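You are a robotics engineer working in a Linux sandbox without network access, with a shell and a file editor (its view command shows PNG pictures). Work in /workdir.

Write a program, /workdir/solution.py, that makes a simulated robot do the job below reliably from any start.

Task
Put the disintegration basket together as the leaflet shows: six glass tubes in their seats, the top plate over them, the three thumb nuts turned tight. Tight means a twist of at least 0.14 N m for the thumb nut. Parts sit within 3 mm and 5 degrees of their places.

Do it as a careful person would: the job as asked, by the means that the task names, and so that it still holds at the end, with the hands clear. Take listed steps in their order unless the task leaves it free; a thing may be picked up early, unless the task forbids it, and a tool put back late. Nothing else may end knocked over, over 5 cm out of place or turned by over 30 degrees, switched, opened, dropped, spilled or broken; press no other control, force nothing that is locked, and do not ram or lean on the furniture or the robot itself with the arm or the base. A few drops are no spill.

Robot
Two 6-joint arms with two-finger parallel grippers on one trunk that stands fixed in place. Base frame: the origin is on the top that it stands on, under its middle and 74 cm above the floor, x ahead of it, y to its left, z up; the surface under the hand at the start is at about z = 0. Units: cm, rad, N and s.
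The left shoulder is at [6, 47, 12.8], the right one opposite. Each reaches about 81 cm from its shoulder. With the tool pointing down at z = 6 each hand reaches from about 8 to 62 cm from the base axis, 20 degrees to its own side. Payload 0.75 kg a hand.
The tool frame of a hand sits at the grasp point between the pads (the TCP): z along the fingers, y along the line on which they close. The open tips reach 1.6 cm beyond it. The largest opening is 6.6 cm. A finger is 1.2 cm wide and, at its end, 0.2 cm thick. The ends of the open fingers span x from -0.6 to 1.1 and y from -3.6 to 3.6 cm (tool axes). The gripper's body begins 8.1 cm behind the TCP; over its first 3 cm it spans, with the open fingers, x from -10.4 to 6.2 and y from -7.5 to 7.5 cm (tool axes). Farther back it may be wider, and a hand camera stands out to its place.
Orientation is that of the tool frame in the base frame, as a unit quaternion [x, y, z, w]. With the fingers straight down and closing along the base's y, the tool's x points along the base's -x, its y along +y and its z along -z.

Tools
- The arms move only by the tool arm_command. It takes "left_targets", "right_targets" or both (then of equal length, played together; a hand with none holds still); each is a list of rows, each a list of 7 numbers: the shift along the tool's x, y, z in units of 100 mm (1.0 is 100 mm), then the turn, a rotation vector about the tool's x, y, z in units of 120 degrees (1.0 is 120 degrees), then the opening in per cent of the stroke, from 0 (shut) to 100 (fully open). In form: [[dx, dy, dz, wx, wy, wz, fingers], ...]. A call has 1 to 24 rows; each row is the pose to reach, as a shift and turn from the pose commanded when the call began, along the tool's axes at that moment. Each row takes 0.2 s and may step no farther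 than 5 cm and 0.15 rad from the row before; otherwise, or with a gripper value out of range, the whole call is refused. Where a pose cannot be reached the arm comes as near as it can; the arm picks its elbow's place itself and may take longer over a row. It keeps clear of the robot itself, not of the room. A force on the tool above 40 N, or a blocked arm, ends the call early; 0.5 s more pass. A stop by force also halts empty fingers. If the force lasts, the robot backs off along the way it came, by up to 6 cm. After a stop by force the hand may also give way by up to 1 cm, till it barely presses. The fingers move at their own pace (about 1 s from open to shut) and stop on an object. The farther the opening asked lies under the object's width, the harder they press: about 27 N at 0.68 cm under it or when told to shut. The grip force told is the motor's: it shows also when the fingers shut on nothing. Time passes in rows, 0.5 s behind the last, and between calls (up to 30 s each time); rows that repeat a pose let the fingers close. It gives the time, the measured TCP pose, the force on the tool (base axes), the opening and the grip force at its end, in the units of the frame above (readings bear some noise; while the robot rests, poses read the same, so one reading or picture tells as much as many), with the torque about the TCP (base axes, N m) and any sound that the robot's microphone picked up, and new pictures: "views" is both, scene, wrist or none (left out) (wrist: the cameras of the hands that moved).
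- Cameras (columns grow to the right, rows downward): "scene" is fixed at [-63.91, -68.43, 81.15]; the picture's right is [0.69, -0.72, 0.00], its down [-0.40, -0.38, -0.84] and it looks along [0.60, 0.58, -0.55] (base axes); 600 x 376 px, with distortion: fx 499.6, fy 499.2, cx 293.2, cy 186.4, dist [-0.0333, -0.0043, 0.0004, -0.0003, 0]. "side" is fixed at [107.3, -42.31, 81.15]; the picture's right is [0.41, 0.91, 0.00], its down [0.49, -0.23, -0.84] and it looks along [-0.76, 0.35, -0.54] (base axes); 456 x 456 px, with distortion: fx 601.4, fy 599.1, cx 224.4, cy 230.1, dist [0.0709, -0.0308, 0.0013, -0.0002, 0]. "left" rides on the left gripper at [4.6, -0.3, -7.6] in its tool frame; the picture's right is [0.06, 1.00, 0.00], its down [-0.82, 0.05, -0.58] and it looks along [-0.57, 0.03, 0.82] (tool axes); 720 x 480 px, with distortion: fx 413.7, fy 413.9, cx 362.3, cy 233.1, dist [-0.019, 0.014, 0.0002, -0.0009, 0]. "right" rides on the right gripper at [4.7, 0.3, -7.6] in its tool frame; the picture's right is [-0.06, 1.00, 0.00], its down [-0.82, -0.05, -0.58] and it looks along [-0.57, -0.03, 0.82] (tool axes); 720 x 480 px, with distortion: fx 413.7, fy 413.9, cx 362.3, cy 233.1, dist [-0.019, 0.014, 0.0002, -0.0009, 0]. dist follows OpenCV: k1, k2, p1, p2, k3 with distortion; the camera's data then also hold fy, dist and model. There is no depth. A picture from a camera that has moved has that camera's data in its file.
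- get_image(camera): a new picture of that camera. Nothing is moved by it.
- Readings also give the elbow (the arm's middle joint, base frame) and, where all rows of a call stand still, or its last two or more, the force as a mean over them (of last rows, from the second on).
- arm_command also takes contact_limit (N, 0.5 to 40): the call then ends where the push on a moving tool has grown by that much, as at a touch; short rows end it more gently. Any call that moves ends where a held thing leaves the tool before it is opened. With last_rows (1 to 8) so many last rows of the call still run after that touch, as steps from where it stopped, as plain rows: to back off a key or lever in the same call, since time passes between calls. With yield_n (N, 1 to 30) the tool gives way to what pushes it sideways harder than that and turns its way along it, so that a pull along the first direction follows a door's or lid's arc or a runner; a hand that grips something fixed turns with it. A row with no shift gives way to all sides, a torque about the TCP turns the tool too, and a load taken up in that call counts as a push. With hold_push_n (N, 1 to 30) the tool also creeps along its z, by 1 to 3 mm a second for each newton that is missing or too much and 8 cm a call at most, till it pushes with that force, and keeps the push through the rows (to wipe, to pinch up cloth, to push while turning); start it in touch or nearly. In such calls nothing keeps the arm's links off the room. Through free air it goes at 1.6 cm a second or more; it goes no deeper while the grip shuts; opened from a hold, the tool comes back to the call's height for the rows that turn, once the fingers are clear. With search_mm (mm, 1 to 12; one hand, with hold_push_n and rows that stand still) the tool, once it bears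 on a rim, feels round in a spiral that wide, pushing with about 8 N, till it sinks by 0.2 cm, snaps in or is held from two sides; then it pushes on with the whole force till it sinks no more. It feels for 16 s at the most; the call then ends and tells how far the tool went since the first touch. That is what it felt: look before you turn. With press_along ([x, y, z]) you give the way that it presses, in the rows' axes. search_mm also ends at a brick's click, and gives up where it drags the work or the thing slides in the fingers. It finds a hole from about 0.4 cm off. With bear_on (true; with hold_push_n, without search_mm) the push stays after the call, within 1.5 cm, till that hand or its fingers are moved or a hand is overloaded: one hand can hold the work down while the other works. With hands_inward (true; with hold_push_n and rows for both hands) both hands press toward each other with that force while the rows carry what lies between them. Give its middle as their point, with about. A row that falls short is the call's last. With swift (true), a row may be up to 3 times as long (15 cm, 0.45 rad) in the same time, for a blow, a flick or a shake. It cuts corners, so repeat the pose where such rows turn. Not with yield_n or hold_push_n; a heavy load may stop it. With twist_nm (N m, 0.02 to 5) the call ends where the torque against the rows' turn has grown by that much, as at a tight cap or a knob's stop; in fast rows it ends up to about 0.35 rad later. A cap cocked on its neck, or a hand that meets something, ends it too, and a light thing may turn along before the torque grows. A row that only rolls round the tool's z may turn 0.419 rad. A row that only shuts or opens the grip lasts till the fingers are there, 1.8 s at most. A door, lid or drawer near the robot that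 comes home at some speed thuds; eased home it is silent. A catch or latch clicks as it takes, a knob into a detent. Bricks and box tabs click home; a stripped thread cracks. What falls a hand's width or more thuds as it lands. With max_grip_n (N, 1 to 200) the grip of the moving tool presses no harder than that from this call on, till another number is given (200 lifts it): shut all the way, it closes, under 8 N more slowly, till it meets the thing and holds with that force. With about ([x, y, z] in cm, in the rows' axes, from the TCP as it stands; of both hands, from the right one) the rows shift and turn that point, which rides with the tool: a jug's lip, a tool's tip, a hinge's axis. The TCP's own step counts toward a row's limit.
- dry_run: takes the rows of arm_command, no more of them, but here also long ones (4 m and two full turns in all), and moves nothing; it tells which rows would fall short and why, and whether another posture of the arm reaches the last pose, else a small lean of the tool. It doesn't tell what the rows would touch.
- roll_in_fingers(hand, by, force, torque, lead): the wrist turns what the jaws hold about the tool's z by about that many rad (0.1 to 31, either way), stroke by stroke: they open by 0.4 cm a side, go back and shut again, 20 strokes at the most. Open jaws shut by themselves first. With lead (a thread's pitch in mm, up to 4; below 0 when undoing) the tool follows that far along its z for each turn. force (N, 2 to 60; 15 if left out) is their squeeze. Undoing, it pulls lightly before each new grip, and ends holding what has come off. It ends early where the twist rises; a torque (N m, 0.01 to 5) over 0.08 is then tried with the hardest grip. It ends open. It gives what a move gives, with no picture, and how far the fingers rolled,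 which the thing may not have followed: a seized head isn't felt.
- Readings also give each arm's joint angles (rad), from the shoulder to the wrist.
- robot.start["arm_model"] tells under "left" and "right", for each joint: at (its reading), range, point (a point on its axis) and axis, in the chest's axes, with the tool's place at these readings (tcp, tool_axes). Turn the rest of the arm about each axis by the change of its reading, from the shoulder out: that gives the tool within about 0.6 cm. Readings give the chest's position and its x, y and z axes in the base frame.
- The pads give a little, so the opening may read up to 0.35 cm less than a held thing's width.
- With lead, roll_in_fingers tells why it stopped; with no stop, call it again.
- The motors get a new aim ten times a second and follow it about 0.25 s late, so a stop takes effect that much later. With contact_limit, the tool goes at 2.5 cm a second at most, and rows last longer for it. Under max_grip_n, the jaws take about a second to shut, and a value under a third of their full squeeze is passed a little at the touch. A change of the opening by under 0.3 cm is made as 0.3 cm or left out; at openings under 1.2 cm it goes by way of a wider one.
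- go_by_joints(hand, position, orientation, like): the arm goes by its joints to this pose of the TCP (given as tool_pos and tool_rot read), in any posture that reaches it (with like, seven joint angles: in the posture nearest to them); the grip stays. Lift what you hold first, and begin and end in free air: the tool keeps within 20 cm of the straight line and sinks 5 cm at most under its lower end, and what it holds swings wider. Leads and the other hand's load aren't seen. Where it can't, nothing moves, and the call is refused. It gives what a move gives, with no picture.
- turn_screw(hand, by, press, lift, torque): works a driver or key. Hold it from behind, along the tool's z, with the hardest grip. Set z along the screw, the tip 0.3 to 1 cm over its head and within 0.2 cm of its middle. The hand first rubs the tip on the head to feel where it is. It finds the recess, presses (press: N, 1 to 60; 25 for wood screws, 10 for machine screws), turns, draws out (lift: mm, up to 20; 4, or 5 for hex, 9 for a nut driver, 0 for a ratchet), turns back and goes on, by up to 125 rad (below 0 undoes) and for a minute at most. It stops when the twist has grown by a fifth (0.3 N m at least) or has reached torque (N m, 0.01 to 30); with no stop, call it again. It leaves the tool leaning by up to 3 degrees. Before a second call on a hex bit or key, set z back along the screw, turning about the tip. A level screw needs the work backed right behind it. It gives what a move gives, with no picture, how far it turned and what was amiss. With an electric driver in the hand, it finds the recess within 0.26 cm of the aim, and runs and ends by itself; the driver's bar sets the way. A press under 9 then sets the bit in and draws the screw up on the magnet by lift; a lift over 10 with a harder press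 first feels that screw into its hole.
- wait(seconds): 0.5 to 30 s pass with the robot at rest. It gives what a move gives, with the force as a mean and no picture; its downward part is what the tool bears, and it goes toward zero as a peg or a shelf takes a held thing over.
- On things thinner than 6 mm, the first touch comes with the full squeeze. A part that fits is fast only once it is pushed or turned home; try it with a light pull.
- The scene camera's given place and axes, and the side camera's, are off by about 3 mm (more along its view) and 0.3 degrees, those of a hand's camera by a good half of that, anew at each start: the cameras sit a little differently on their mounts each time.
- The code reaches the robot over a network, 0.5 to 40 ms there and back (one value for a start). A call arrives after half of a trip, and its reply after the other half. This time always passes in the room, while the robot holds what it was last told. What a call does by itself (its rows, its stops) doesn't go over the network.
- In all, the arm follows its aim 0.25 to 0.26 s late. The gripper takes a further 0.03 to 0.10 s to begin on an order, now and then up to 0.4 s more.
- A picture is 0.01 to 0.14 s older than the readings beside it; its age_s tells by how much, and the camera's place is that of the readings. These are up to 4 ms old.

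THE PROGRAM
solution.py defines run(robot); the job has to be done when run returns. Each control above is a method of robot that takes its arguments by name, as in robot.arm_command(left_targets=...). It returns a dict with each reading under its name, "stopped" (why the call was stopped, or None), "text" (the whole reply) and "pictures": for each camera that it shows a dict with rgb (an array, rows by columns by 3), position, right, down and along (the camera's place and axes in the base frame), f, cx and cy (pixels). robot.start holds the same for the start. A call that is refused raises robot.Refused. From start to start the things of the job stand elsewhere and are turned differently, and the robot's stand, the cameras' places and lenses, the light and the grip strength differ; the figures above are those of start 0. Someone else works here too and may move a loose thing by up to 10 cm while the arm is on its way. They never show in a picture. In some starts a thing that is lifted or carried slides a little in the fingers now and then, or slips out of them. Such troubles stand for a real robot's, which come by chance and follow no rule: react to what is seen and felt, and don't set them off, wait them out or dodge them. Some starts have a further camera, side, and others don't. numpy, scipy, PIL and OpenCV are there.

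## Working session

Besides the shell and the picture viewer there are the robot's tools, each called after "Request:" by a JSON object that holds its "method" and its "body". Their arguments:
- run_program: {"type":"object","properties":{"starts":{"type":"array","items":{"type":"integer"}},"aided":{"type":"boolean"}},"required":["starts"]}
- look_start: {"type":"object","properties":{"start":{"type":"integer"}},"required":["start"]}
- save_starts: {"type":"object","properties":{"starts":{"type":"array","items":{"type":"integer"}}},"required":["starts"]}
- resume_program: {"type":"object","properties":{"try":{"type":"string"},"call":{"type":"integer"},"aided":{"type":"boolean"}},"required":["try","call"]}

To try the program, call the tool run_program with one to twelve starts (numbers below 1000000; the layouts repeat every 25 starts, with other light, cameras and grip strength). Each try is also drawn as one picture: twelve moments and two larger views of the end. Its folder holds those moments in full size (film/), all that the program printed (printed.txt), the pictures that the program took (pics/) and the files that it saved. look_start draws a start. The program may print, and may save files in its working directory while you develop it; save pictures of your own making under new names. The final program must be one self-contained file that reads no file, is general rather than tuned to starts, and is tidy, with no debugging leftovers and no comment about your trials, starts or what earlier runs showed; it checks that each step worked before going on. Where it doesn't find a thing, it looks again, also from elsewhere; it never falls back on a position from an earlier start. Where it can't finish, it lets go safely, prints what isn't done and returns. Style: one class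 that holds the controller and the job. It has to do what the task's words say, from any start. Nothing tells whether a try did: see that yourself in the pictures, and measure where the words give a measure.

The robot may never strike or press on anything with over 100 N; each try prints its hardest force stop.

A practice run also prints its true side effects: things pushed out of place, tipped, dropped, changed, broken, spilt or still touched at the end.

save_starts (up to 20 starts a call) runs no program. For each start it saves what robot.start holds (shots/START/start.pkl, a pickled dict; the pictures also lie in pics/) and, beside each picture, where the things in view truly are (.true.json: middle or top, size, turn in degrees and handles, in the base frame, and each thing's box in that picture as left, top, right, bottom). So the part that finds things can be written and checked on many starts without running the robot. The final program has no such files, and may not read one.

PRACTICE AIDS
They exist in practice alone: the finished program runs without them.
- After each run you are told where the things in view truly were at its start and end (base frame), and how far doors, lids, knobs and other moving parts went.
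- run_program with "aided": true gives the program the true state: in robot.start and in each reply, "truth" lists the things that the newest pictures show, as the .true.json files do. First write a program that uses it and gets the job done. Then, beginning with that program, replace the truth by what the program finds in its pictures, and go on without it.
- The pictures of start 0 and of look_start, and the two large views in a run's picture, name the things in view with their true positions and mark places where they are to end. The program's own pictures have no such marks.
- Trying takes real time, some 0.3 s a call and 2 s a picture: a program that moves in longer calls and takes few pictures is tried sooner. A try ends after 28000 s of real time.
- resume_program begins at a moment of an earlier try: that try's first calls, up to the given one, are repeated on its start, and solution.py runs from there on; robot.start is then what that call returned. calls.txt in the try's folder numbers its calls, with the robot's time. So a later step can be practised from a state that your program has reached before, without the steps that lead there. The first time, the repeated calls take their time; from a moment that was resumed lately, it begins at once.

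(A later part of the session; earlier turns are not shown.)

```bash
cd /workdir; cat src/p4_finding.py src/p4z_grips.py
```

```text
# ----------------------------------------------------------------------------- finding things

TABLE_AREA = (-14, -52, 48, 52)


def grid_points(area, step, z=0.0):
    x, y = np.meshgrid(np.arange(area[0], area[2], step), np.arange(area[1], area[3], step))
    return np.stack([x, y, np.full_like(x, z)], -1).astype(np.float32)


def top_down(view, z, area, step):
    """The view's layers on a grid at level z over area = (x0, y0, x1, y1), and where the grid is seen."""
    points = apply(inv(view.pose).astype(np.float32), grid_points(area, step, z))
    pixels = to_pixels(view, points)
    return sample(prepared(view).layers, pixels), sample(view.free, pixels, 0) * (points[..., 2] > 3)


def steepness(view, points):
    """A weight that falls from 1 as the line of sight to the points leaves the vertical."""
    way = view.pose[:3, 3] - points
    return np.exp(-(way[..., 0] ** 2 + way[..., 1] ** 2) / (0.6 * np.maximum(way[..., 2], 0.1)) ** 2)


def mosaic(views, z, area, step, measure):
    """The mean over the views of a measure taken on their top-down pictures; 0 where none sees."""
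    total = weights = 0
    for view in views:
        image, seen = top_down(view, z, area, step)
        weight = cv2.erode(seen, np.ones((5, 5))) * steepness(view, grid_points(area, step, z)).astype(np.float32)
        if weight.max() > 0.1:
            total, weights = total + weight * measure(image, weight > 0.1), weights + weight
    return total / (weights + 0.03) + np.zeros(grid_points(area, step).shape[:2], np.float32)


def match_edges(field, E, step):
    """How well the edge model fits a top-down edge field with its origin at each cell."""
    half = int(np.abs(E[:, :2]).max() / step) + 2
    cells = np.rint(E[:, :2] / step).astype(int) + half
    merit = 0
    for axis, slope in enumerate(field):
        kernel = np.zeros((2 * half + 1,) * 2, np.float32)
        np.add.at(kernel, (cells[:, 1], cells[:, 0]), E[:, 3 + axis] * np.sign(E[:, 9]) / len(E))
        merit = merit + cv2.filter2D(slope, -1, kernel, borderType=cv2.BORDER_CONSTANT)
    return merit


def ring_mean(image, inner, outer, step):
    r = norm(grid_points(around((0, 0), int(outer / step + 1) * step), step), axis=2)[1:, 1:]
    kernel = ((r >= inner) & (r < outer)).astype(np.float32)
    return cv2.filter2D(image, -1, kernel / kernel.sum())


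def peaks(merits, area, step, spacing, least, most):
    """The strongest local maxima of a stack of top-down maps: x, y, the map's number and the value."""
    merits = np.array(merits, np.float32)
    best = merits.max(0)
    rows, columns = np.nonzero((best >= cv2.dilate(best, np.ones((2 * int(spacing / step) + 1,) * 2))) & (best > least))
    return [(area[0] + columns[i] * step, area[1] + rows[i] * step, merits[:, rows[i], columns[i]].argmax(),
             best[rows[i], columns[i]]) for i in np.argsort(-best[rows, columns])[:most]]


def turned_edges(E, yaw):
    return np.c_[(E[:, :9].reshape(-1, 3) @ turn(yaw * Z).T).reshape(-1, 9), E[:, 9:]]


def find_leaflet(views, step=0.2):
    """The pose of the dark line along the leaflet's lower edge, or None."""
    area = (14, -48, 56, 48)
    dark = mosaic(views, 0.05, area, step, lambda image, _: np.clip(
        cv2.morphologyEx(np.log(image[..., 0] + 10), cv2.MORPH_BLACKHAT, np.ones((1, 5))), 0, 0.2))
    yaws = np.radians(np.arange(-36, 36.1, 0.75))
    along = np.arange(-LEAFLET_WIDTH / 2, LEAFLET_WIDTH / 2, step)
    half = len(along) // 2 + 4
    merits = []
    for yaw in yaws:
        kernel = np.zeros((2 * half + 1,) * 2, np.float32)
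        for off, share in ((0, 1), (-0.6, -0.5), (0.6, -0.5)):
            cells = np.rint((np.outer(along, polar(yaw + np.pi / 2)) + polar(yaw, off)) / step).astype(int) + half
            np.add.at(kernel, (cells[:, 1], cells[:, 0]), share / len(along))
        merits.append(cv2.filter2D(dark, -1, kernel, borderType=cv2.BORDER_CONSTANT))
    return next((flat_pose(x, y, 0, yaws[k]) for x, y, k, _ in peaks(merits, area, step, 1, 0.05, 1)), None)


def blueness(image, seen):
    share = image[..., 2] / (image[..., 0] + 30)
    return np.clip(share - np.median(share[seen]), 0, 0.25)


def roughness(image, _):
    return np.hypot(*edge_field(np.log(image[..., 0] + 20), 1.0, 0.04))


def rectangle_edges(length, width):
    corners = [np.array([x * length, y * width, 0]) / 2 for x, y in ((1, -1), (1, 1), (-1, 1), (-1, -1), (1, -1))]
    return np.vstack([straight_edges(a, b, int(5 * norm(b - a)), unit(a + b), -1) for a, b in zip(corners, corners[1:])])


def find_holders(views, step=0.2):
    """The two blue holders and the tube holder's pegs, as solids."""
    field = edge_field(mosaic(views, BOARD_TOP, TABLE_AREA, step, blueness), 1.0, 0.008)
    yaws = np.radians(np.arange(0, 180, 2))
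    solids = []
    for size in (PLATE_HOLDER, TUBE_HOLDER):
        outline = rectangle_edges(*size)
        for x, y, k, _ in peaks([match_edges(field, turned_edges(outline, yaw), step) for yaw in yaws], TABLE_AREA, step, 5, 0.3, 1):
            place, half = flat_pose(x, y, 0, yaws[k]), np.array(size) / 2
            solids.append(block(place, (*-half, 0), (*half, BOARD_TOP)))
            if size is TUBE_HOLDER:
                area = around((x, y), 11)
                blue = ring_mean(mosaic(views, PEG_TOP, area, step, blueness), 0, 0.8, step)
                layouts = [apply(place, PEGS * side) for side in (1, -1)]
                pegs = min(layouts, key=lambda spots: sample(blue, (spots[:, :2] - area[:2]) / step).sum())
                solids += [cylinder(pose(None, peg), PEG_R, 0, PEG_TOP) for peg in pegs]
    return solids


def nut_candidates(views, area, step=0.125):
    """Places where something glinting of a nut's size lies, with their merits."""
    rough = blur(mosaic(views, 1.4, area, step, roughness), 0.25 / step)
    disc = cv2.getStructuringElement(cv2.MORPH_ELLIPSE, (11, 11))
    merit = blur(cv2.erode(rough, disc), 2) - 0.6 * ring_mean(rough, 1.6, 2.1, step)
    return [(np.array([x, y, 0.0]), value) for x, y, _, value in peaks([merit], area, step, 1.2, 0.1, 40)]


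def find_disc(view, kind, area, z=0.0, step=0.125):
    """The best fit of the frame or the top plate standing near level z within area, or None."""
    model, top = (frame_edges, FRAME_TOP) if kind == 'frame' else (plate_edges, PLATE_TOP)
    image, seen = top_down(view, z + top, area, step)
    field = edge_field(image[..., 0], seen, 1.5)
    outline = np.vstack([rim_edges(0 * Z, DISC_R, 120, -1)] + [rim_edges(polar(a, SEAT_RING), SEAT_R, 40, 1) for a in SEAT_ANGLES])
    yaws = np.radians(np.arange(0, 60, 7.5))
    best = None
    for x, y, k, _ in peaks([match_edges(field, turned_edges(outline, yaw), step) for yaw in yaws], area, step, 2.3, 0.25, 4):
        flat = fit_model([view], flat_pose(x, y, z, yaws[k]), lambda eye: (E := model(eye))[E[:, 10] < 2], (8, 6, 4, 3, 2))
        for extra in (0, np.pi / 3) if flat.score > 0.5 else ():
            fit = fit_model([view], flat.pose @ flat_pose(0, 0, 0, extra), model, (4, 3, 2, 2))
            fit.merit = min(fit.score, fit.groups.get(2, 0))
            if fit.merit > 0.55 and fit.count > 150 and fit.pose[2, 2] > 0.93 and (not best or fit.merit > best.merit):
                best = fit
    return best


def tube_candidates(view, area, step=0.125):
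    """Rough poses of standing and lying tubes that one view suggests, with their merits."""
    eye = view.pose[:3, 3]
    area = np.r_[np.maximum(area[:2], eye[:2] - 0.9 * eye[2]), np.minimum(area[2:], eye[:2] + 0.9 * eye[2])]
    if (area[2:] - area[:2]).min() < 3:
        return []
    image, seen = top_down(view, TUBE_TOP, area, step)
    ring = np.vstack([rim_edges(0 * Z, TUBE_R + 0.07, 48, -1), rim_edges(0 * Z, BORE_R - 0.07, 48, 1)])
    merit = match_edges(edge_field(image[..., 0] + 3 * image[..., 1], seen, 3.0), ring, step)
    found = [(value, flat_pose(x, y, TUBE_TOP - TUBE_L)) for x, y, _, value in peaks([merit], area, step, 1.2, 0.35, 12)]
    image, seen = top_down(view, 1.5, area, 2 * step)
    field = edge_field(image[..., 1], seen, 1.0)
    bar = rectangle_edges(TUBE_L, 2 * TUBE_R)
    yaws = np.radians(np.arange(0, 180, 7.5))
    merits = [match_edges(field, turned_edges(bar, yaw), 2 * step) for yaw in yaws]
    return found + [(value, axis_pose((x, y, 1.5) - polar(yaws[k], TUBE_L / 2), polar(yaws[k])))
                    for x, y, k, value in peaks(merits, area, 2 * step, 1.5, 0.35, 8)]


def best_views(views, T, model, most):
    """The views that show the most of a model from the nearest."""
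    def worth(view):
        M, E, _, _ = visible_edges(prepared(view), T, model)
        share = len(E) / max(len(model(inv(M)[:3, 3])), 1)
        return (share > 0.7 and M[2, 3] > 3) * share * (0.2 + steepness(view, T[:3, 3])) / norm(M[:3, 3])
    return [view for value, view in sorted(((worth(v), v) for v in views), key=lambda pair: -pair[0])[:most] if value > 0]


def fit_together(views, T, model, reaches, slack):
    """A joint fit whose score lets each view be off by the little that the arm's calibration leaves."""
    fit = fit_model(views, T, model, reaches, slack)
    each = [fit_model([view], fit.pose, model, (4, 2, 2), [0.01] * 3 + [0.08] * 3) for view in views]
    fit.scores = sorted((one.score for one in each), reverse=True)
    fit.score = np.mean(fit.scores[:3]) if each else 0.0
    return fit


def tube_axis(T, count=7):
    return apply(T, np.outer(np.linspace(0, TUBE_L, count), Z))


def find_tubes(views, area, barred=()):
    """The poses of the loose tubes within area and outside the barred solids."""
    candidates = [(value + (T[2, 2] > 0.5), T, view) for view in views for value, T in tube_candidates(view, area)]
    found = []
    for _, T, view in sorted(candidates, key=lambda c: -c[0]):
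        standing = T[2, 2] > 0.5
        others = [fit.pose for fit in found]
        mark = apply(T, (TUBE_L if standing else TUBE_L / 2) * Z)
        scale = view.focal[0] / norm(mark - view.pose[:3, 3])
        if distances(mark[None], barred)[0] < 0.3 or any(
                norm(project(view, tube_axis(O, 15)) - project(view, mark), axis=1).min() < 0.8 * scale
                for O in others if not standing or O[2, 2] > 0.9):
            continue
        centre = pose(None, TUBE_L / 2 * Z)
        across = unit(T[:3, :3].T @ np.cross(Z, T[:3, 2]))
        tilts = [T] if standing else [T @ centre @ pose(turn(a * across)) @ inv(centre) for a in (0, 0.3, -0.3)]
        slack = [0.03, 0.03, 0.001, 1, 1, 0.5] if standing else [0.15, 0.15, 0.001, 1, 1, 1]
        fit = max((fit_model([view], start, tube_edges, (8, 5, 3, 2), slack) for start in tilts), key=lambda f: f.score)
        if fit.score < 0.5:
            continue
        fit = fit_together(best_views(views, fit.pose, tube_edges, 4), fit.pose, tube_edges, (9, 6, 4, 3), slack)
        axis = tube_axis(fit.pose)
        if fit.score > 0.66 and -0.6 < axis[:, 2].min() < 4 and all(
                norm(axis[:, None] - tube_axis(O, 15), axis=2).min() > 1.7 for O in others):
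            found.append(fit)
    return [fit.pose for fit in found]


def collar_glint(views, T):
    """How much the brightness varies round the collar of a nut on its side, if that is where the collar is."""
    glints = [0.0]
    for view in views:
        eye = apply(inv(T), view.pose[:3, 3])
        E = rim_edges(0.15 * Z, COLLAR_R, 48)
        E = E[(near_side(E, eye) > 0.4) & ~behind(E, eye, 0 * Z, NUT_R + 0.1, COLLAR_H, NUT_H)]
        if len(E) > 8:
            brightness = sample(view.layers, project(view, apply(T, E[:, :3])))[:, 0]
            glints.append(np.log((np.percentile(brightness, 90) + 20) / (np.percentile(brightness, 25) + 20)))
    return max(glints)


def fit_nut(views, spot, expected=None, reach=1.0):
    """The best fit of a nut near spot, which lies on the surface that bears it, or None.

    The nut may be upright, upside down or on its side; expected is the likely direction of its axis.
    """
    shifts = square_grid(reach, 0.07)
    fits = []
    for T in (axis_pose(spot, Z), axis_pose(spot + NUT_H * Z, -Z)):
        start = shifted(T, shifts[slide_model(views[:1], T, nut_edges, shifts).argmax()])
        fits.append(fit_together(views, start, nut_edges, (6, 4, 3, 2), [0.01, 0.01, 0.001, 0.3, 0.3, 0.3]))
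    flat = fits[0] if fits[0].score > fits[1].score + 0.1 else fits[1]
    if flat.score > 0.75:
        return flat
    middle = (COLLAR_H + NUT_H) / 2
    lying = [axis_pose(spot + NUT_R * Z - polar(a, middle), polar(a)) for a in np.radians(np.arange(0, 180, 10))]
    merits = np.array([slide_model(views, T, knurl_edges, shifts) + slide_model(views, T, nut_edges, shifts) / 2 for T in lying])
    k, n = np.unravel_index(merits.argmax(), merits.shape)
    fits = [fit_together(views, shifted(lying[k], shifts[n]) @ flip, nut_edges, (5, 3, 2), [0.05, 0.05, 0.001, 0.1, 0.1, 0.1])
            for flip in (np.eye(4), pose(turn(np.pi * X), 2 * middle * Z))]
    side = max(fits, key=lambda fit: fit.score + 0.5 * collar_glint(views, fit.pose)
               + (0 if expected is None else fit.pose[:3, 2] @ expected))
    return max((fit for fit in (flat, side) if fit.score > 0.55), key=lambda fit: fit.score, default=None)


def tube_in_seat(view, basket, seat):
    """Whether the view shows a tube's mouth over this seat, by its outline or its green; None if it is out of sight."""
    top = seat_pose(basket, seat) @ pose(None, TUBE_L * Z)
    fit = locate(view, [top], lambda eye: mouth_edges(0 * Z, eye, 40), square_grid(0.2, 0.05), (0.01, 0.01, 0.001, 0.2, 0.2, 0.2))
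    rings = apply(top, [rim_edges(0 * Z, radius, 40)[:, :3] for radius in ((TUBE_R + BORE_R) / 2, 0.75, 1.5)])
    on, inside, outside = np.median(sample(view.layers, project(view, rings))[..., 1], axis=1)
    return bool(fit.score > 0.76 or on - (inside + outside) / 2 > 4) if fit.count >= 45 else None


def nut_on_stud(view, basket, stud):
    """Whether the view shows a nut on this stud, at any height of its thread; None if the stud is out of sight."""
    fit = locate(view, [stud_pose(basket, stud)], nut_edges, np.outer(np.arange(0, 0.7, 0.05), Z), (0.02, 0.02, 0.001, 0.03, 0.03, 0.2))
    return bool(fit.score > 0.66) if fit.count >= 30 else None


# -------------------------------------------------------------------------------------- grips
# A grip holds the tool's pose, the way back from it to where the hand waits, the opening, and a cost.

ALL_ROUND = np.radians(np.arange(0, 360, 15))
SWING, NUT_OPENING = 0.8, 2.8
GRIPPED = {'tube': 2 * TUBE_R - 0.14, 'nut': 2 * NUT_R - 0.14, 'plate': 2 * STEM_R - 0.13}


def upright_grips(top, depth, yaws, openings, across=PAD_X, pitch=0.0):
    """Grips along the axis of a round thing, or pitched against it, with the fingertips at this depth under its top."""
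    tools = [top @ pose(downward(yaw, pitch), (0.5 - depth) * Z) @ pose(None, (-across, 0, 0.5 - TIP)) for yaw in yaws]
    return [Record(pose=tool, back=-(depth + 2.2) * tool[:3, 2], opening=opening, cost=0.3 * (openings[0] - opening))
            for tool in tools for opening in openings]


def over_nut(basket, stud, roll=SWING):
    """The tool's pose with the fingers round the nut on this stud, turned by roll from the middle of a stroke."""
    nut = stud_pose(basket, stud)[:3, 3]
    return pose(downward(heading(nut - basket.pose[:3, 3]) + roll), nut + (0.5 + TIP) * Z) @ pose(None, -0.15 * X)


def slanting_grips(part, axis, up, centres, insets, openings):
    """Grips across a level axis of the part, with which it can be put down so that its direction up points upward."""
    T, floor = part.pose, (PART_SKIN[part.kind] @ up).min()
    way, hand = T[:3, :3] @ axis, hand_points(openings[0])
    level = unit(np.cross(Z, way))
    grips = []
    for tilt, roll, side, centre, inset in itertools.product(np.radians(np.arange(-58, 63, 7)), (0, 0.3, -0.3), (1, -1), centres, insets):
        y = side * turn(roll * way) @ level
        z = side * np.cos(tilt) * np.cross(y, way) - np.sin(tilt) * way
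        tool = pose(np.c_[np.cross(y, z), y, z], apply(T, centre * Z)) @ pose(None, (-PAD_X, 0, inset - TIP))
        spare = (apply(inv(T) @ tool, hand[:, :3]) @ up - floor - hand[:, 3]).min()
        cost = 2 * abs(roll) + (insets[0] - inset) - 3 * min(spare, 0.5) + 6 * max(0.64 + z @ T[:3, :3] @ up, 0)
        grips += [Record(pose=tool, back=-4.0 * z, opening=opening, up=up, cost=cost + 0.3 * (openings[0] - opening))
                  for opening in openings if spare > 0]
    return grips


def righting_grips(part, righting):
    """Grips on a lying tube or on a nut that is not upright: for a quarter turn if righting, or else to carry it as it lies.

    A nut is turned a little less, which leaves the hand more room, and tips over the rest by itself.
    """
    up, short = part.pose[2, :3], 0.18 * (part.kind == 'nut')
    if part.kind == 'tube':
        ways = [(way * Z, TUBE_L / 2 + way * np.array([0.3, 1.5, 2.7]), (0.8, 0.45), (3.9, 3.2)) for way in (1, -1)]
    elif part.pose[2, 2] > -0.9:
        ways = [(Z, (0.8, 0.95), (0.45, 0.3), (3.4, 2.8))]
    else:
        ways = [(polar(a), [0.35], [0.45], (3.4, 2.8)) for a in ALL_ROUND]
    return [grip for axis, *sizes in ways for grip in slanting_grips(part, axis, unit(axis + short * up) if righting else up, *sizes)]
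```

```bash
cd /workdir; cat src/p5_control.py
```

```text
# ------------------------------------------------------------------------------------ the job

CLEAR_Z = 9.3
UNEXPLORED = [block(pose(), (-12, -44, 0), (38, 44, 10))]
SURVEY = ((20, 3, 0), (26, 13, 0), (29, 25, 0), (27, 38, 0), (18, 24, 1.4), (15, 33, 0), (2, 32, 0), (0, 21, 0), (12, 14, 0))
SLACK = {'tube': (0.02, 0.02, 0.001, 0.3, 0.3, 0.1), 'nut': (0.01, 0.01, 0.001, 0.3, 0.3, 0.03),
         'plate': (0.05, 0.05, 0.2, 1, 1, 0.3), 'basket': (0.003, 0.003, 0.2, 1, 1, 0.2)}


def other_hand(hand):
    return HANDS[1 - HANDS.index(hand)]


class Trouble(Exception):
    """A step did not work and has to be tried afresh."""


class BasketJob:
    """The controller of both arms, and the job."""

    def __init__(self, robot):
        self.robot = robot
        start = robot.start
        self.arms = {}
        for hand in HANDS:
            chain = make_chain(start['arm_model'][hand], np.array(start['chest position']))
            seen = make_view(start['pictures'][hand] if hand in start['pictures']
                             else robot.get_image(camera=hand)['pictures'][hand])
            self.arms[hand] = Record(
                chain=chain, q=chain.at.copy(), bias=np.zeros(6), fingers=STROKE, load=None, in_step=False,
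                given_mount=inv(chain.tool) @ seen.pose, offsets=np.zeros(6), mount_error=np.zeros(6), tip_seen=None)
        self.note(start)
        for arm in self.arms.values():
            arm.aim = arm.q - SAG * gravity_load(arm.chain, arm.q)
        self.random = np.random.default_rng(0)
        self.basket, self.surveys, self.setbacks = None, 0, 0
        self.parts, self.boards, self.doubtful, self.blanks = [], [], [], []
        self.leaflet = leaflet_solids(flat_pose(30, 0, 0), 64)
        self.unexplored = UNEXPLORED

    # ------------------------------------------------------------------------------ the arms

    def note(self, reply):
        """Take the readings of a reply."""
        for hand, arm in self.arms.items():
            q = np.array(reply[hand + '_joint angles'])[JOINTS]
            T, axes, points = forward(arm.chain, q)
            J = jacobian(T, axes, points)[3:]
            arm.q = q + J.T @ np.linalg.solve(J @ J.T + 100 * np.eye(3), reply[hand + '_tool_pos'] - T[:3, 3])
            arm.opening = reply[hand + '_opening']
            arm.force = np.array(reply[hand + '_contact_force'])
            arm.twist = -T[:3, 2] @ reply[hand + '_ft_torque']
        return reply

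    def tool(self, hand, q=None):
        """The calibrated pose of the tool."""
        arm = self.arms[hand]
        return forward(arm.chain, (arm.q if q is None else q) + arm.offsets)[0]

    def mount(self, hand):
        """The calibrated pose of the hand's camera in the tool frame."""
        arm = self.arms[hand]
        return arm.given_mount @ nudge(arm.mount_error)

    def shoulder(self, hand):
        return self.arms[hand].chain.points[1]

    def outward(self, hand, point):
        """The heading from the arm's shoulder to the point."""
        return heading(np.asarray(point)[:2] - self.shoulder(hand)[:2])

    def nearer_hand(self, point):
        return min(HANDS, key=lambda hand: norm((point - self.shoulder(hand))[:2]))

    def solve(self, hand, T, seed=None, spare=0.1):
        """Joint readings at which the tool has the pose T, with spare angle to limits and stretched joints, or None."""
        arm = self.arms[hand]
        q = posture(arm.chain, T) if seed is None else inverse(arm.chain, T, seed + arm.offsets)
        if q is None:
            return None
        q = q - arm.offsets
        low = np.maximum(arm.chain.limits[:, 0], (-9, -9, 0.2, -2.3, 0.2, -9))
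        high = np.minimum(arm.chain.limits[:, 1], (9, 9, 9, 2.3, 9, 9))
        return q if (q > low + spare).all() and (q < high - spare).all() else None

    def line(self, hand, goal, step=1.0, start=None):
        """Joint readings along the straight way to goal, or None where the arm cannot follow it."""
        q = self.arms[hand].q if start is None else start
        begin = self.tool(hand, q)
        way = difference(goal, begin)
        count = int(max(norm(way[3:]) / step, norm(way[:3]) / 0.1)) + 1
        path = []
        for k in range(1, count + 1):
            ahead = self.solve(hand, blend(begin, goal, k / count), q, 0.0)
            if ahead is None or np.abs(ahead - q).max() > 0.6:
                return None
            path.append(q := ahead)
        return path

    def sweep(self, hand, start, goal, step=3.0):
        """Joint readings along the straight way in joint space."""
        coarse = [self.tool(hand, start + s * (goal - start)) for s in np.linspace(0, 1, 7)]
        ways = np.array([difference(b, a) for a, b in zip(coarse, coarse[1:])])
        count = int(6 * max(norm(ways[:, 3:], axis=1).max() / step, norm(ways[:, :3], axis=1).max() / 0.125)) + 1
        return [start + (goal - start) * k / count for k in range(1, count + 1)]

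    def resting_aim(self, hand, q):
        """The motors' aim that holds the arm at q with no friction at work."""
        arm = self.arms[hand]
        return q + arm.bias - SAG * gravity_load(arm.chain, q)

    def follow(self, hand, path, learn=True, **options):
        """Drive through a list of joint readings, leading each joint by its sag and friction."""
        arm = self.arms[hand]
        aims, q, aim = [], arm.q, arm.aim
        sense = np.zeros(6)
        for ahead in path:
            moving = np.abs(ahead - q) > 0.0007
            sense = np.where(moving, np.sign(ahead - q), sense)
            aim = np.where(sense != 0, self.resting_aim(hand, ahead) + sense * DEAD_BAND, aim)
            aims.append(aim)
            q = np.where(moving, ahead, q)
        self.send(hand, aims + [aim], **options)
        if learn:
            arm.bias = np.clip(arm.bias + np.where(sense != 0, 0.6 * np.clip(path[-1] - arm.q, -0.03, 0.03), 0), -0.05, 0.05)

    def send(self, hand, aims, **options):
        """Send motor aims as rows of arm_command."""
        arm = self.arms[hand]
        begin = last = forward(arm.chain, arm.aim)[0]
        steps = []
        for aim in aims:
            goal = forward(arm.chain, aim)[0]
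            way = difference(goal, last)
            count = int(max(norm(way[3:]) / 4.8, norm(way[:3]) / 0.145)) + 1
            steps += [blend(last, goal, k / count) for k in range(1, count + 1)]
            last = goal
        arm.aim = aims[-1]
        for first in range(0, len(steps), 24):
            moves = [inv(begin) @ T for T in steps[first:first + 24]]
            self.command(hand, [(M, arm.fingers) for M in moves], **options)
            begin = begin @ moves[-1]

    def command(self, hand, moves, **options):
        """One call of arm_command; each move is a pose in the tool frame and an opening."""
        arm = self.arms[hand]
        rows = [[*map(float, np.r_[M[:3, 3] / 10, turn_vector(M[:3, :3]) / np.radians(120), 100 * width / STROKE])]
                for M, width in moves]
        try:
            reply = self.note(self.robot.arm_command(**{hand + '_targets': rows}, **options))
        except self.robot.Refused as refusal:
            reply = {'stopped': str(refusal)}
        if reply['stopped'] or 'out of reach' in reply['text']:
            arm.aim, arm.in_step = arm.q.copy(), False
        if reply['stopped']:
            raise Trouble(reply['stopped'])

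    def jump(self, hand, q):
        """Go by joints to these readings; this also makes the motors' aim known exactly."""
        arm = self.arms[hand]
        aim = q - SAG * gravity_load(arm.chain, q) + np.sign(q - arm.q) * DEAD_BAND
        T = forward(arm.chain, aim)[0]
        try:
            reply = self.note(self.robot.go_by_joints(
                hand=hand, position=T[:3, 3].tolist(), orientation=Rotation.from_matrix(T[:3, :3]).as_quat().tolist(),
                like=np.insert(aim, 2, 0.0).tolist()))
        except self.robot.Refused:
            return
        arm.in_step = not reply['stopped']
        arm.aim, arm.bias = aim if arm.in_step else arm.q.copy(), np.zeros(6)

    def move(self, hand, goal, step=1.0, **options):
        """Move the tool straight to a pose."""
        path = self.line(hand, goal, step)
        if path is None:
            raise Trouble('a pose is out of reach')
        self.follow(hand, path, **options)

    def settle(self, hand, goal, within=0.05, point=(0, 0, 0), height=0.15, tries=7):
        """Move to a pose and correct until the given point of the tool lies close to its place."""
        for _ in range(tries):
            now = self.tool(hand)
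            miss = apply(goal, point) - apply(now, point)
            if norm(miss[:2]) < within and abs(miss[2]) < height and norm(difference(goal, now)[:3]) < 0.015:
                break
            self.move(hand, goal)
            within *= 1.1

    def steady(self, hand, q):
        """Work against the slow creep of an arm that is to stay in the posture q."""
        arm = self.arms[hand]
        if norm(difference(self.tool(hand, q), self.tool(hand))[3:]) > 0.12:
            self.send(hand, [arm.aim + 0.7 * (q - arm.q)])

    def joint_steps(self, hand, goal, point):
        """The steps of waist, shoulder, wrist and roll that bring a point of the tool, and its heading, to those of goal.

        Also gives how far the step of each joint takes the point.
        """
        arm = self.arms[hand]
        T, axes, points = forward(arm.chain, arm.q + arm.offsets)
        J = jacobian(T @ pose(None, point), axes, points)[2:] * (1, 1, 0, 0, 1, 1)
        steps = np.linalg.lstsq(J, difference(goal @ pose(None, point), T @ pose(None, point))[2:])[0]
        return steps, (J[1:] * steps).T

    def stir(self, hand, point):
        """Take a point of the tool round a small circle, keeping up its push."""
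        aim, T = self.arms[hand].aim, self.tool(hand)
        circle = [polar(angle, 0.35 * min(1, angle / 4)) for angle in 0.8 * np.arange(1, 15)]
        self.send(hand, [aim + self.joint_steps(hand, shifted(T, off), point)[0] for off in circle] + [aim] * 2)

    def sink(self, hand, goal, point, depth):
        """Lower a point of the tool through its place in goal and on by depth; gives how far below that place it got.

        The point is lined up first. Then the shoulder alone moves, since each joint that moves adds scatter.
        A part that comes down on a rim is stirred till it drops in.
        """
        arm = self.arms[hand]
        eased, stirs = False, 0
        for attempt in range(8):
            steps, ways = self.joint_steps(hand, goal, point)
            if norm(ways[0] + ways[4]) > 0.04 + 0.02 * eased + 0.008 * attempt or abs(steps[5] - steps[0]) > 0.008:
                self.follow(hand, [arm.q + steps * (1, 0, 0, 0, 1, 1)])
                eased = False
            elif eased:
                break
            else:
                self.send(hand, [np.where(SHOULDER_JOINT, arm.aim, self.resting_aim(hand, arm.q))] * 2)
                eased = True
        level, angle = apply(goal, point)[2], arm.q[1] + steps[1]
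        for down in np.arange(0.3, depth + 0.5, 0.25):
            lower = np.where(SHOULDER_JOINT, angle - down * steps[1] / ways[1, 2], arm.q)
            self.send(hand, [np.where(SHOULDER_JOINT, self.resting_aim(hand, lower) + DEAD_BAND, arm.aim)] * 2)
            sunk = level - apply(self.tool(hand), point)[2]
            while sunk < min(down - 0.45, 0.43) and (stirs := stirs + 1) <= 3:
                self.stir(hand, point)
                sunk = level - apply(self.tool(hand), point)[2]
            if sunk > depth - 0.1 or down - sunk > 0.45:
                break
        return sunk

    def grip(self, hand, width, **options):
        """Set the fingers to a width, with the arm at ease so that it does not creep; gives the opening reached."""
        arm = self.arms[hand]
        self.send(hand, [self.resting_aim(hand, arm.q)])
        arm.fingers = float(np.clip(width, 0, STROKE))
        self.command(hand, [(np.eye(4), arm.fingers)] * 3, **options)
        return arm.opening

    def roll(self, hand, angle, width, pace=0.41, rest=0, **options):
        """Set the fingers to a width, then turn the tool about its own z by the last joint alone."""
        arm = self.arms[hand]
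        turns = np.linspace(0, angle, int(np.ceil(abs(angle) / pace)) + 1)
        seed = arm.aim + np.eye(6)[5] * angle * (arm.chain.axes[5] @ arm.chain.tool[:3, 2])
        arm.aim = inverse(arm.chain, forward(arm.chain, arm.aim)[0] @ flat_pose(0, 0, 0, angle), seed)
        arm.fingers = width
        self.command(hand, [(flat_pose(0, 0, 0, part), width) for part in [*turns] + [angle] * rest], **options)

    # ------------------------------------------------------------------------- keeping clear

    def fixtures(self):
        """What stands on the table other than the parts."""
        bases = [flat_pose(*self.shoulder(hand)[:2], 0) for hand in HANDS]
        return MAST + self.leaflet + [cylinder(base, *size) for base in bases for size in ((12, 0, 5), (11, 0, 9), (7.5, 0, 16))]

    def things(self, skip=None):
        """The solids of all that stands on the table, but for the part skip and what the hands hold."""
        left_out = [skip] + [arm.load for arm in self.arms.values()]
        parts = [part for part in self.parts if not any(part is other for other in left_out)]
        return self.fixtures() + self.boards + [solid for part in parts for solid in part_solids(part)]

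    def obstacles(self, hand, skip=None):
        """The solids that this hand has to keep clear of."""
        other = self.arms[other_hand(hand)]
        return [TABLE] + self.unexplored + self.things(skip) + arm_solids(other.chain, other.q + other.offsets, other.opening)

    def skin(self, hand, opening=None):
        """The points of the hand and of its load, in tool axes, with the room that each needs."""
        arm = self.arms[hand]
        points = hand_points(max(arm.opening, arm.fingers) if opening is None else opening)
        if arm.load is None:
            return points
        carried = apply(arm.load.held, PART_SKIN[arm.load.kind])
        return np.vstack([points, np.c_[carried, np.full(len(carried), 0.4)]])

    def room(self, hand, postures, skin, solids):
        """The least spare room that hand and forearm have in these postures."""
        arm = self.arms[hand]
        points, needs = [], []
        for q in postures:
            T, _, joints = forward(arm.chain, q + arm.offsets)
            points += [apply(T, skin[:, :3]), np.linspace(joints[2], joints[4], 8)]
            needs += [skin[:, 3], np.full(8, 5.0)]
        return (distances(np.vstack(points), solids) - np.concatenate(needs)).min()

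    def route(self, hand, goal):
        """A clear way to the posture goal as a list of joint readings, or None.

        It leads over the tops of all parts where it can, since one may have been moved since it was seen.
        """
        start = self.arms[hand].q
        skin, solids = self.skin(hand), self.obstacles(hand)
        ends = [min(0.5, self.room(hand, [q], skin, solids) - 0.1) for q in (start, goal)]
        far = norm(difference(self.tool(hand, goal), self.tool(hand)) * (6, 6, 6, 1, 1, 0)) > 4
        first, last = (far * max(0, CLEAR_Z + 0.7 - apply(self.tool(hand, q), skin[:, :3])[:, 2].min()) for q in (start, goal))

        def raised(q, height):
            T = self.tool(hand, q)
            inward = polar(self.outward(hand, T[:3, 3]), -1.0)
            tries = (self.solve(hand, shifted(T, height * (Z + back * inward)), q) for back in (0, 0.4, 0.8))
            return next((found for found in tries if found is not None), None) if height else q

        def detours():
            for more in (0, 3, 7, 12):
                yield [raised(start, first + more), raised(goal, last + more)]
            for height in (0, 4, 8):
                yield from ([raised(start, height)], [raised(goal, height)], [raised(start, height), raised(goal, height)])
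            home = self.home(hand)
            yield from ([raised(start, a), home, raised(goal, b)] for a in (first + 2, 0) for b in (last + 2, 0))
            for aside in np.random.default_rng(self.setbacks).normal(0, (0.3, 0.2, 0.2, 0.4, 0.2, 0.8), (30, 6)):
                middle = (start + goal + home) / 3 + aside
                yield [raised(start, 5), self.solve(hand, self.tool(hand, middle), middle), raised(goal, 5)]

        for vias in detours():
            if any(via is None for via in vias):
                continue
            stops = [start, *(via for via in vias if via is not start and via is not goal), goal]
            legs = list(zip(stops, stops[1:]))
            needs = [min([0.5] + ends[:1] * (a is start) + ends[1:] * (b is goal)) for a, b in legs]
            if all(self.room(hand, self.sweep(hand, a, b, 1.5), skin, solids) >= need for (a, b), need in zip(legs, needs)):
                return [q for a, b in legs for q in self.sweep(hand, a, b) + [b]][:-1]
        return None

    def travel(self, hand, goal, opening=None):
        """Go to a posture round all that is known to stand in the way."""
        arm = self.arms[hand]
        if opening is not None:
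            arm.fingers = opening
        path = None if goal is None else self.route(hand, goal)
        if path is None:
            raise Trouble('there is no clear way for the arm')
        self.follow(hand, path)
        if not arm.in_step and self.room(hand, [goal], self.skin(hand), self.obstacles(hand)) > 1.0:
            self.jump(hand, goal)

    def home(self, hand):
        """The posture in which the arm waits, high over its own side."""
        shoulder = self.shoulder(hand)
        way = -np.sign(shoulder[1]) * 0.75
        return self.solve(hand, pose(downward(way), (*(shoulder + polar(way, 19))[:2], 27)))

    def park(self, hand):
        if np.abs(self.arms[hand].q - self.home(hand)).max() > 0.15:
            self.travel(hand, self.home(hand))

    def effort(self, hand, q):
        """How far the posture is from the present one and from easy ones."""
        return (0.3 * norm(q - self.arms[hand].q) + 0.3 * abs(q[3]) + 0.15 * abs(q[5])
                + 3 * max(0.6 - q[2], 0) + 3 * max(0.7 - q[4], 0))
```

```bash
cd /workdir; cat src/p6_seeing.py
```

```text
    # -------------------------------------------------------------------------------- looking

    def look(self, hand):
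        """A new picture of the hand's camera, with the calibrated pose of the camera."""
        arm = self.arms[hand]
        view = make_view(self.robot.get_image(camera=hand)['pictures'][hand])
        q = inverse(arm.chain, view.pose @ inv(arm.given_mount), arm.q)
        if q is not None:
            arm.q = q
        view.hand, view.q, view.opening = hand, arm.q.copy(), arm.opening
        return self.place_view(view)

    def place_view(self, view):
        view.mount = self.mount(view.hand)
        view.tool = self.tool(view.hand, view.q)
        view.pose = view.tool @ view.mount
        return view

    def viewpoint(self, hand, target, distance, yaw, pitch=0.0, angle=0.42):
        """The tool pose that shows target at this distance, angle away from the tool's z."""
        R = downward(yaw, pitch)
        sight = R @ (-np.sin(angle), 0, np.cos(angle))
        return pose(R, np.asarray(target) - distance * sight - R @ self.mount(hand)[:3, 3])

    def observe(self, hand, target, distance, swing=0.0, pitch=0.0, angle=0.42, opening=STROKE):
        """Take a picture of target from as near to the wished viewpoint as there is room; None if there is none."""
        arm = self.arms[hand]
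        opening = None if arm.load else opening
        skin, solids = self.skin(hand, opening), self.obstacles(hand)
        changes = itertools.product((0, 0.5, -0.5, 1.0, -1.0, 1.6, -1.6, 2.4, -2.4), (0, -0.2, 0.2, -0.4, 0.4, -0.65), (0, 3, 7))
        for turned, tipped, farther in sorted(changes, key=lambda c: abs(c[0]) + 2 * abs(c[1]) + 0.25 * c[2]):
            yaw = self.outward(hand, target) + swing + turned
            q = self.solve(hand, self.viewpoint(hand, target, distance + farther, yaw, pitch + tipped, angle), spare=0.15)
            if q is not None and self.room(hand, [q], skin, solids) > 0.7:
                self.travel(hand, q, opening)
                return self.look(hand)
        return None

    # --------------------------------------------------------------------------- calibration

    def calibrate(self):
        """Calibrate both arms on pictures of the frame, again if it has moved meanwhile."""
        for hand in HANDS:
            self.travel(hand, self.home(hand), STROKE)
        for attempt in range(3):
            sightings = []
            for hand in HANDS:
                sightings += self.sight_frame(hand, sightings, 0.25 * attempt)
                self.park(hand)
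            place, misfit = self.adjust_arms(sightings)
            if misfit < 1.3:
                break
        self.basket = Record(kind='basket', pose=place, filled=set(), capped=False, nuts=set(), tight=set())

    def sight_frame(self, hand, earlier, swing):
        """Fitted pictures of the frame from all round."""
        side = np.sign(self.shoulder(hand)[1])
        views, sightings = [], []
        guess = earlier[-1].pose if earlier else None
        for spot in ((20, 0, 1), (20, 8 * side, 1), (20, -8 * side, 1), (12, 0, 1), (28, 0, 1)):
            view = self.observe(hand, spot if guess is None else guess[:3, 3], 30, swing, 0.1)
            fit = view and find_disc(view, 'frame', (2, -24, 40, 24))
            if fit:
                break
        else:
            raise Trouble('the basket frame was not found')
        guess = fit.pose if guess is None else guess
        for turned, pitch, distance in ((0, 0, 23), (1.2, 0, 22), (0.6, -0.35, 24), (0, 0.3, 21), (-0.6, -0.35, 24),
                                        (-1.3, 0, 22), (0, -0.45, 27), (None, 0, 0)):
            if fit:
                thirds = round(wrap(heading(guess[:3, 0]) - heading(fit.pose[:3, 0])) / (2 * np.pi / 3))
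                fit = fit_model([view], fit.pose @ flat_pose(0, 0, 0, thirds * 2 * np.pi / 3), frame_edges, (2, 2))
                spread = inv(fit.information) + np.diag([0.0015] * 3 + [0.03] * 3) ** 2
                sightings.append(Record(hand=hand, q=view.q, pose=fit.pose, seen=inv(view.pose) @ fit.pose,
                                        weight=np.linalg.cholesky(inv(spread)).T))
                views.append(view)
            if turned is not None:
                centre = sightings[-1].pose[:3, 3] * (1, 1, 0) + Z
                view = self.observe(hand, centre, distance, side * turned + swing, pitch, 0.45)
                fit = view and find_disc(view, 'frame', around(centre, 9))
        self.arms[hand].tip_seen = see_fingertips(views)
        return sightings

    def adjust_arms(self, sightings):
        """Find each arm's joint offsets and camera mount that make all sightings agree; gives the frame's pose."""
        guess = sightings[-1].pose
        spread = np.array([0.04, 0.015, 0.015, 0.06, 0.03, 0.05] + [0.003] * 3 + [0.15] * 3)

        def place(x):
            return flat_pose(guess[0, 3] + x[24], guess[1, 3] + x[25], 0, heading(guess[:3, 0]) + x[26])

        def misfit(x):
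            out = []
            for k, (hand, arm) in enumerate(self.arms.items()):
                errors = x[12 * k:12 * k + 12]
                mount = arm.given_mount @ nudge(errors[6:])
                for s in sightings:
                    if s.hand == hand:
                        seen = forward(arm.chain, s.q + errors[:6])[0] @ mount @ s.seen
                        out.append(s.weight @ difference(inv(seen) @ place(x), np.eye(4)))
                out.append(errors / spread)
                if arm.tip_seen is not None:
                    out.append((apply(mount, arm.tip_seen) - (PAD_X, 0, TIP)) / 0.01)
            return np.concatenate(out)

        scale = np.r_[spread, spread, 1, 1, 0.05]
        x = least_squares(misfit, np.zeros(27), x_scale=scale, max_nfev=5).x
        result = least_squares(misfit, x, x_scale=scale, loss='soft_l1', f_scale=2.0, max_nfev=5)
        for k, arm in enumerate(self.arms.values()):
            arm.offsets, arm.mount_error = result.x[12 * k:12 * k + 6], result.x[12 * k + 6:12 * k + 12]
        return place(result.x), np.sqrt(np.mean(result.fun ** 2))


    # ------------------------------------------------------------------- where the parts are

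    def surface(self, point):
        """The spot under the point on the table or on a holder."""
        return np.array([*point[:2], BOARD_TOP * (distances(np.array([(*point[:2], 0.4)]), self.boards)[0] < 0)])

    def stood_up(self, T):
        """The pose set level on its surface if it is nearly so."""
        return pose(align(T[:3, 2], Z) @ T[:3, :3], self.surface(T[:3, 3])) if T[2, 2] > 0.993 else T

    def loose(self, kind):
        return [part for part in self.parts if part.kind == kind]

    def forget(self, part):
        self.parts = [other for other in self.parts if other is not part]

    def survey(self):
        """Look over the whole table and list the loose parts anew."""
        again, self.surveys = self.surveys > 0, self.surveys + 1
        self.unexplored, self.parts, views = UNEXPLORED, [], []
        for hand in HANDS:
            self.park(hand)
        for hand in HANDS:
            side, off = np.sign(self.shoulder(hand)[1]), self.random.uniform(-2, 2, 3) * (1, 1, 0) * again
            views += [view for x, y, swing in SURVEY if (view := self.observe(hand, off + (x, y * side, 2), 32, swing * side, 0.15))]
            self.park(hand)
        foot = find_leaflet(views)
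        self.leaflet = self.leaflet if foot is None else leaflet_solids(foot, LEAFLET_WIDTH + 5)
        self.boards = find_holders(views)
        self.parts = [self.basket]
        if again:
            self.find_basket()
        discs = [cylinder(self.basket.pose, DISC_R, 0, 13)]
        for view in views if not self.basket.capped else ():
            fit = find_disc(view, 'plate', around(on_level(view, view.centre, 1)[0], 13), 0.5)
            if fit and distances(fit.pose[None, :3, 3], discs)[0] > 2:
                self.parts.append(Record(kind='plate', pose=fit.pose))
                discs.append(cylinder(fit.pose, DISC_R, -1, 10))
                break
        if len(self.basket.filled) < 6:
            self.parts += [Record(kind='tube', pose=self.stood_up(T)) for T in find_tubes(views, TABLE_AREA, self.fixtures() + discs)]
        taken = self.fixtures() + discs + [solid for tube in self.loose('tube') for solid in part_solids(tube)]
        spots = [(merit - 0.1 * sum(norm(spot[:2] - blank[:2]) < 1.5 for blank in self.blanks), spot)
                 for spot, merit in nut_candidates(views, TABLE_AREA)
                 if distances(np.array([spot + 1.4 * Z]), taken + [peg for peg in self.boards if peg[15]])[0] > 0.8]
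        nuts = [Record(kind='nut', pose=pose(None, self.surface(spot)), merit=merit, expected=None)
                for merit, spot in sorted(spots, key=lambda pair: -pair[0])]
        missing = 3 - len(self.basket.nuts)
        self.parts += nuts[:missing]
        self.doubtful, self.unexplored = [nut for nut in nuts[missing:missing + 5] if nut.merit > 0.2], []

    def find_basket(self):
        """Find the basket afresh, and see which of its seats and studs are taken."""
        basket, views = self.basket, []
        centre = basket.pose[:3, 3] + 4 * Z
        hand = self.nearer_hand(centre)
        for swing in (0, 0.9, -0.9):
            view = self.observe(hand, centre, 30, swing, 0.1)
            for reach, step, yaws in ((2.0, 0.1, range(-30, 31, 5)), (11, 0.2, range(-60, 61, 5))) if view and not views else ():
                fit = locate(view, [basket.pose @ flat_pose(0, 0, 0, yaw) for yaw in np.radians(yaws)], model_of(basket),
                             square_grid(reach, step), SLACK['basket'])
                if fit.score > 0.6:
                    basket.pose, views = fit.pose, [view]
                    break
        if not views:
            raise Trouble('the basket was not found')
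        views = [view for swing in (0.5, -0.8) if (view := self.observe(hand, basket.pose[:3, 3] + 6 * Z, 22, swing, 0.2))] or views
        self.relocate(basket, views[-1])
        shows, taken, places = ((nut_on_stud, basket.nuts, {0, 1, 2} - basket.tight) if basket.capped
                                else (tube_in_seat, basket.filled, range(6)))
        for place in places:
            seen = {shows(view, basket, place) for view in views}
            if True in seen:
                taken.add(place)
            elif False in seen:
                taken.discard(place)
        self.park(hand)

    def relocate(self, part, view, reach=1.2):
        """Measure a part's place afresh; it has to be near where it was. A flat view cannot tell how far off a nut is."""
        load = self.arms[view.hand].load
        yaws = (0, 0.08, -0.08) if part.kind in ('basket', 'plate') else (0,)
        shifts, sight = square_grid(reach, 0.08), unit((view.pose - part.pose)[:3, 3])
        if part.kind == 'nut' and sight[2] < 0.6:
            shifts = shifts @ align(Z, sight).T
        view = beside(view, load) if load else view
        fit = locate(view, [part.pose @ flat_pose(0, 0, 0, yaw) for yaw in yaws], model_of(part), shifts, SLACK[part.kind])
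        if fit.score < 0.5 or fit.count < 30:
            raise Trouble(f'the {part.kind} is not where it was')
        part.pose = fit.pose
        if part is self.basket and part.capped:
            T = fit_model([view], fit.pose, model_of(part), (4, 3, 2, 2), (0.02, 0.02, 0.2, 1, 1, 0.2)).pose
            part.pose = flat_pose(*apply(T, TUBE_TOP * Z) - TUBE_TOP * Z, heading(T[:3, 0]))
        return fit

    def see_load(self, view):
        """Measure how the part lies in the fingers; it may have slid along their pads."""
        arm = self.arms[view.hand]
        load = arm.load
        if abs(arm.opening - load.width) > 0.25:
            raise Trouble(f'the {load.kind} has slipped out')
        slack = {'tube': (0.05, 0.05, 0.001, 0.3, 0.3, 0.1), 'nut': (0.01, 0.01, 0.001, 0.3, 0.3, 0.02), 'plate': FREE}[load.kind]
        across, along = square_grid(0.32, 0.04) @ view.tool[:3, :3].T, square_grid(1.0, 0.08) @ view.tool[:3, [0, 2, 1]].T
        tilts = [0.0] if load.kind == 'nut' else np.arange(-0.3, 0.31, 0.03)
        tilted = [view.tool @ pose(turn(tilt * Y), 1.2 * Z) @ pose(None, -1.2 * Z) @ load.held for tilt in tilts]
        fit = locate(view, [view.tool @ load.held], model_of(load), across, slack)
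        for shifts, enough in ((across, 0.8), (along, 0.62)):
            if fit.score < enough:
                slid = locate(view, tilted, model_of(load), shifts, slack)
                fit = slid if slid.score > fit.score + 0.1 else fit
        if fit.score < 0.45:
            raise Trouble(f'the {load.kind} is not seen in the fingers')
        load.held = inv(view.tool) @ fit.pose
        return fit
```

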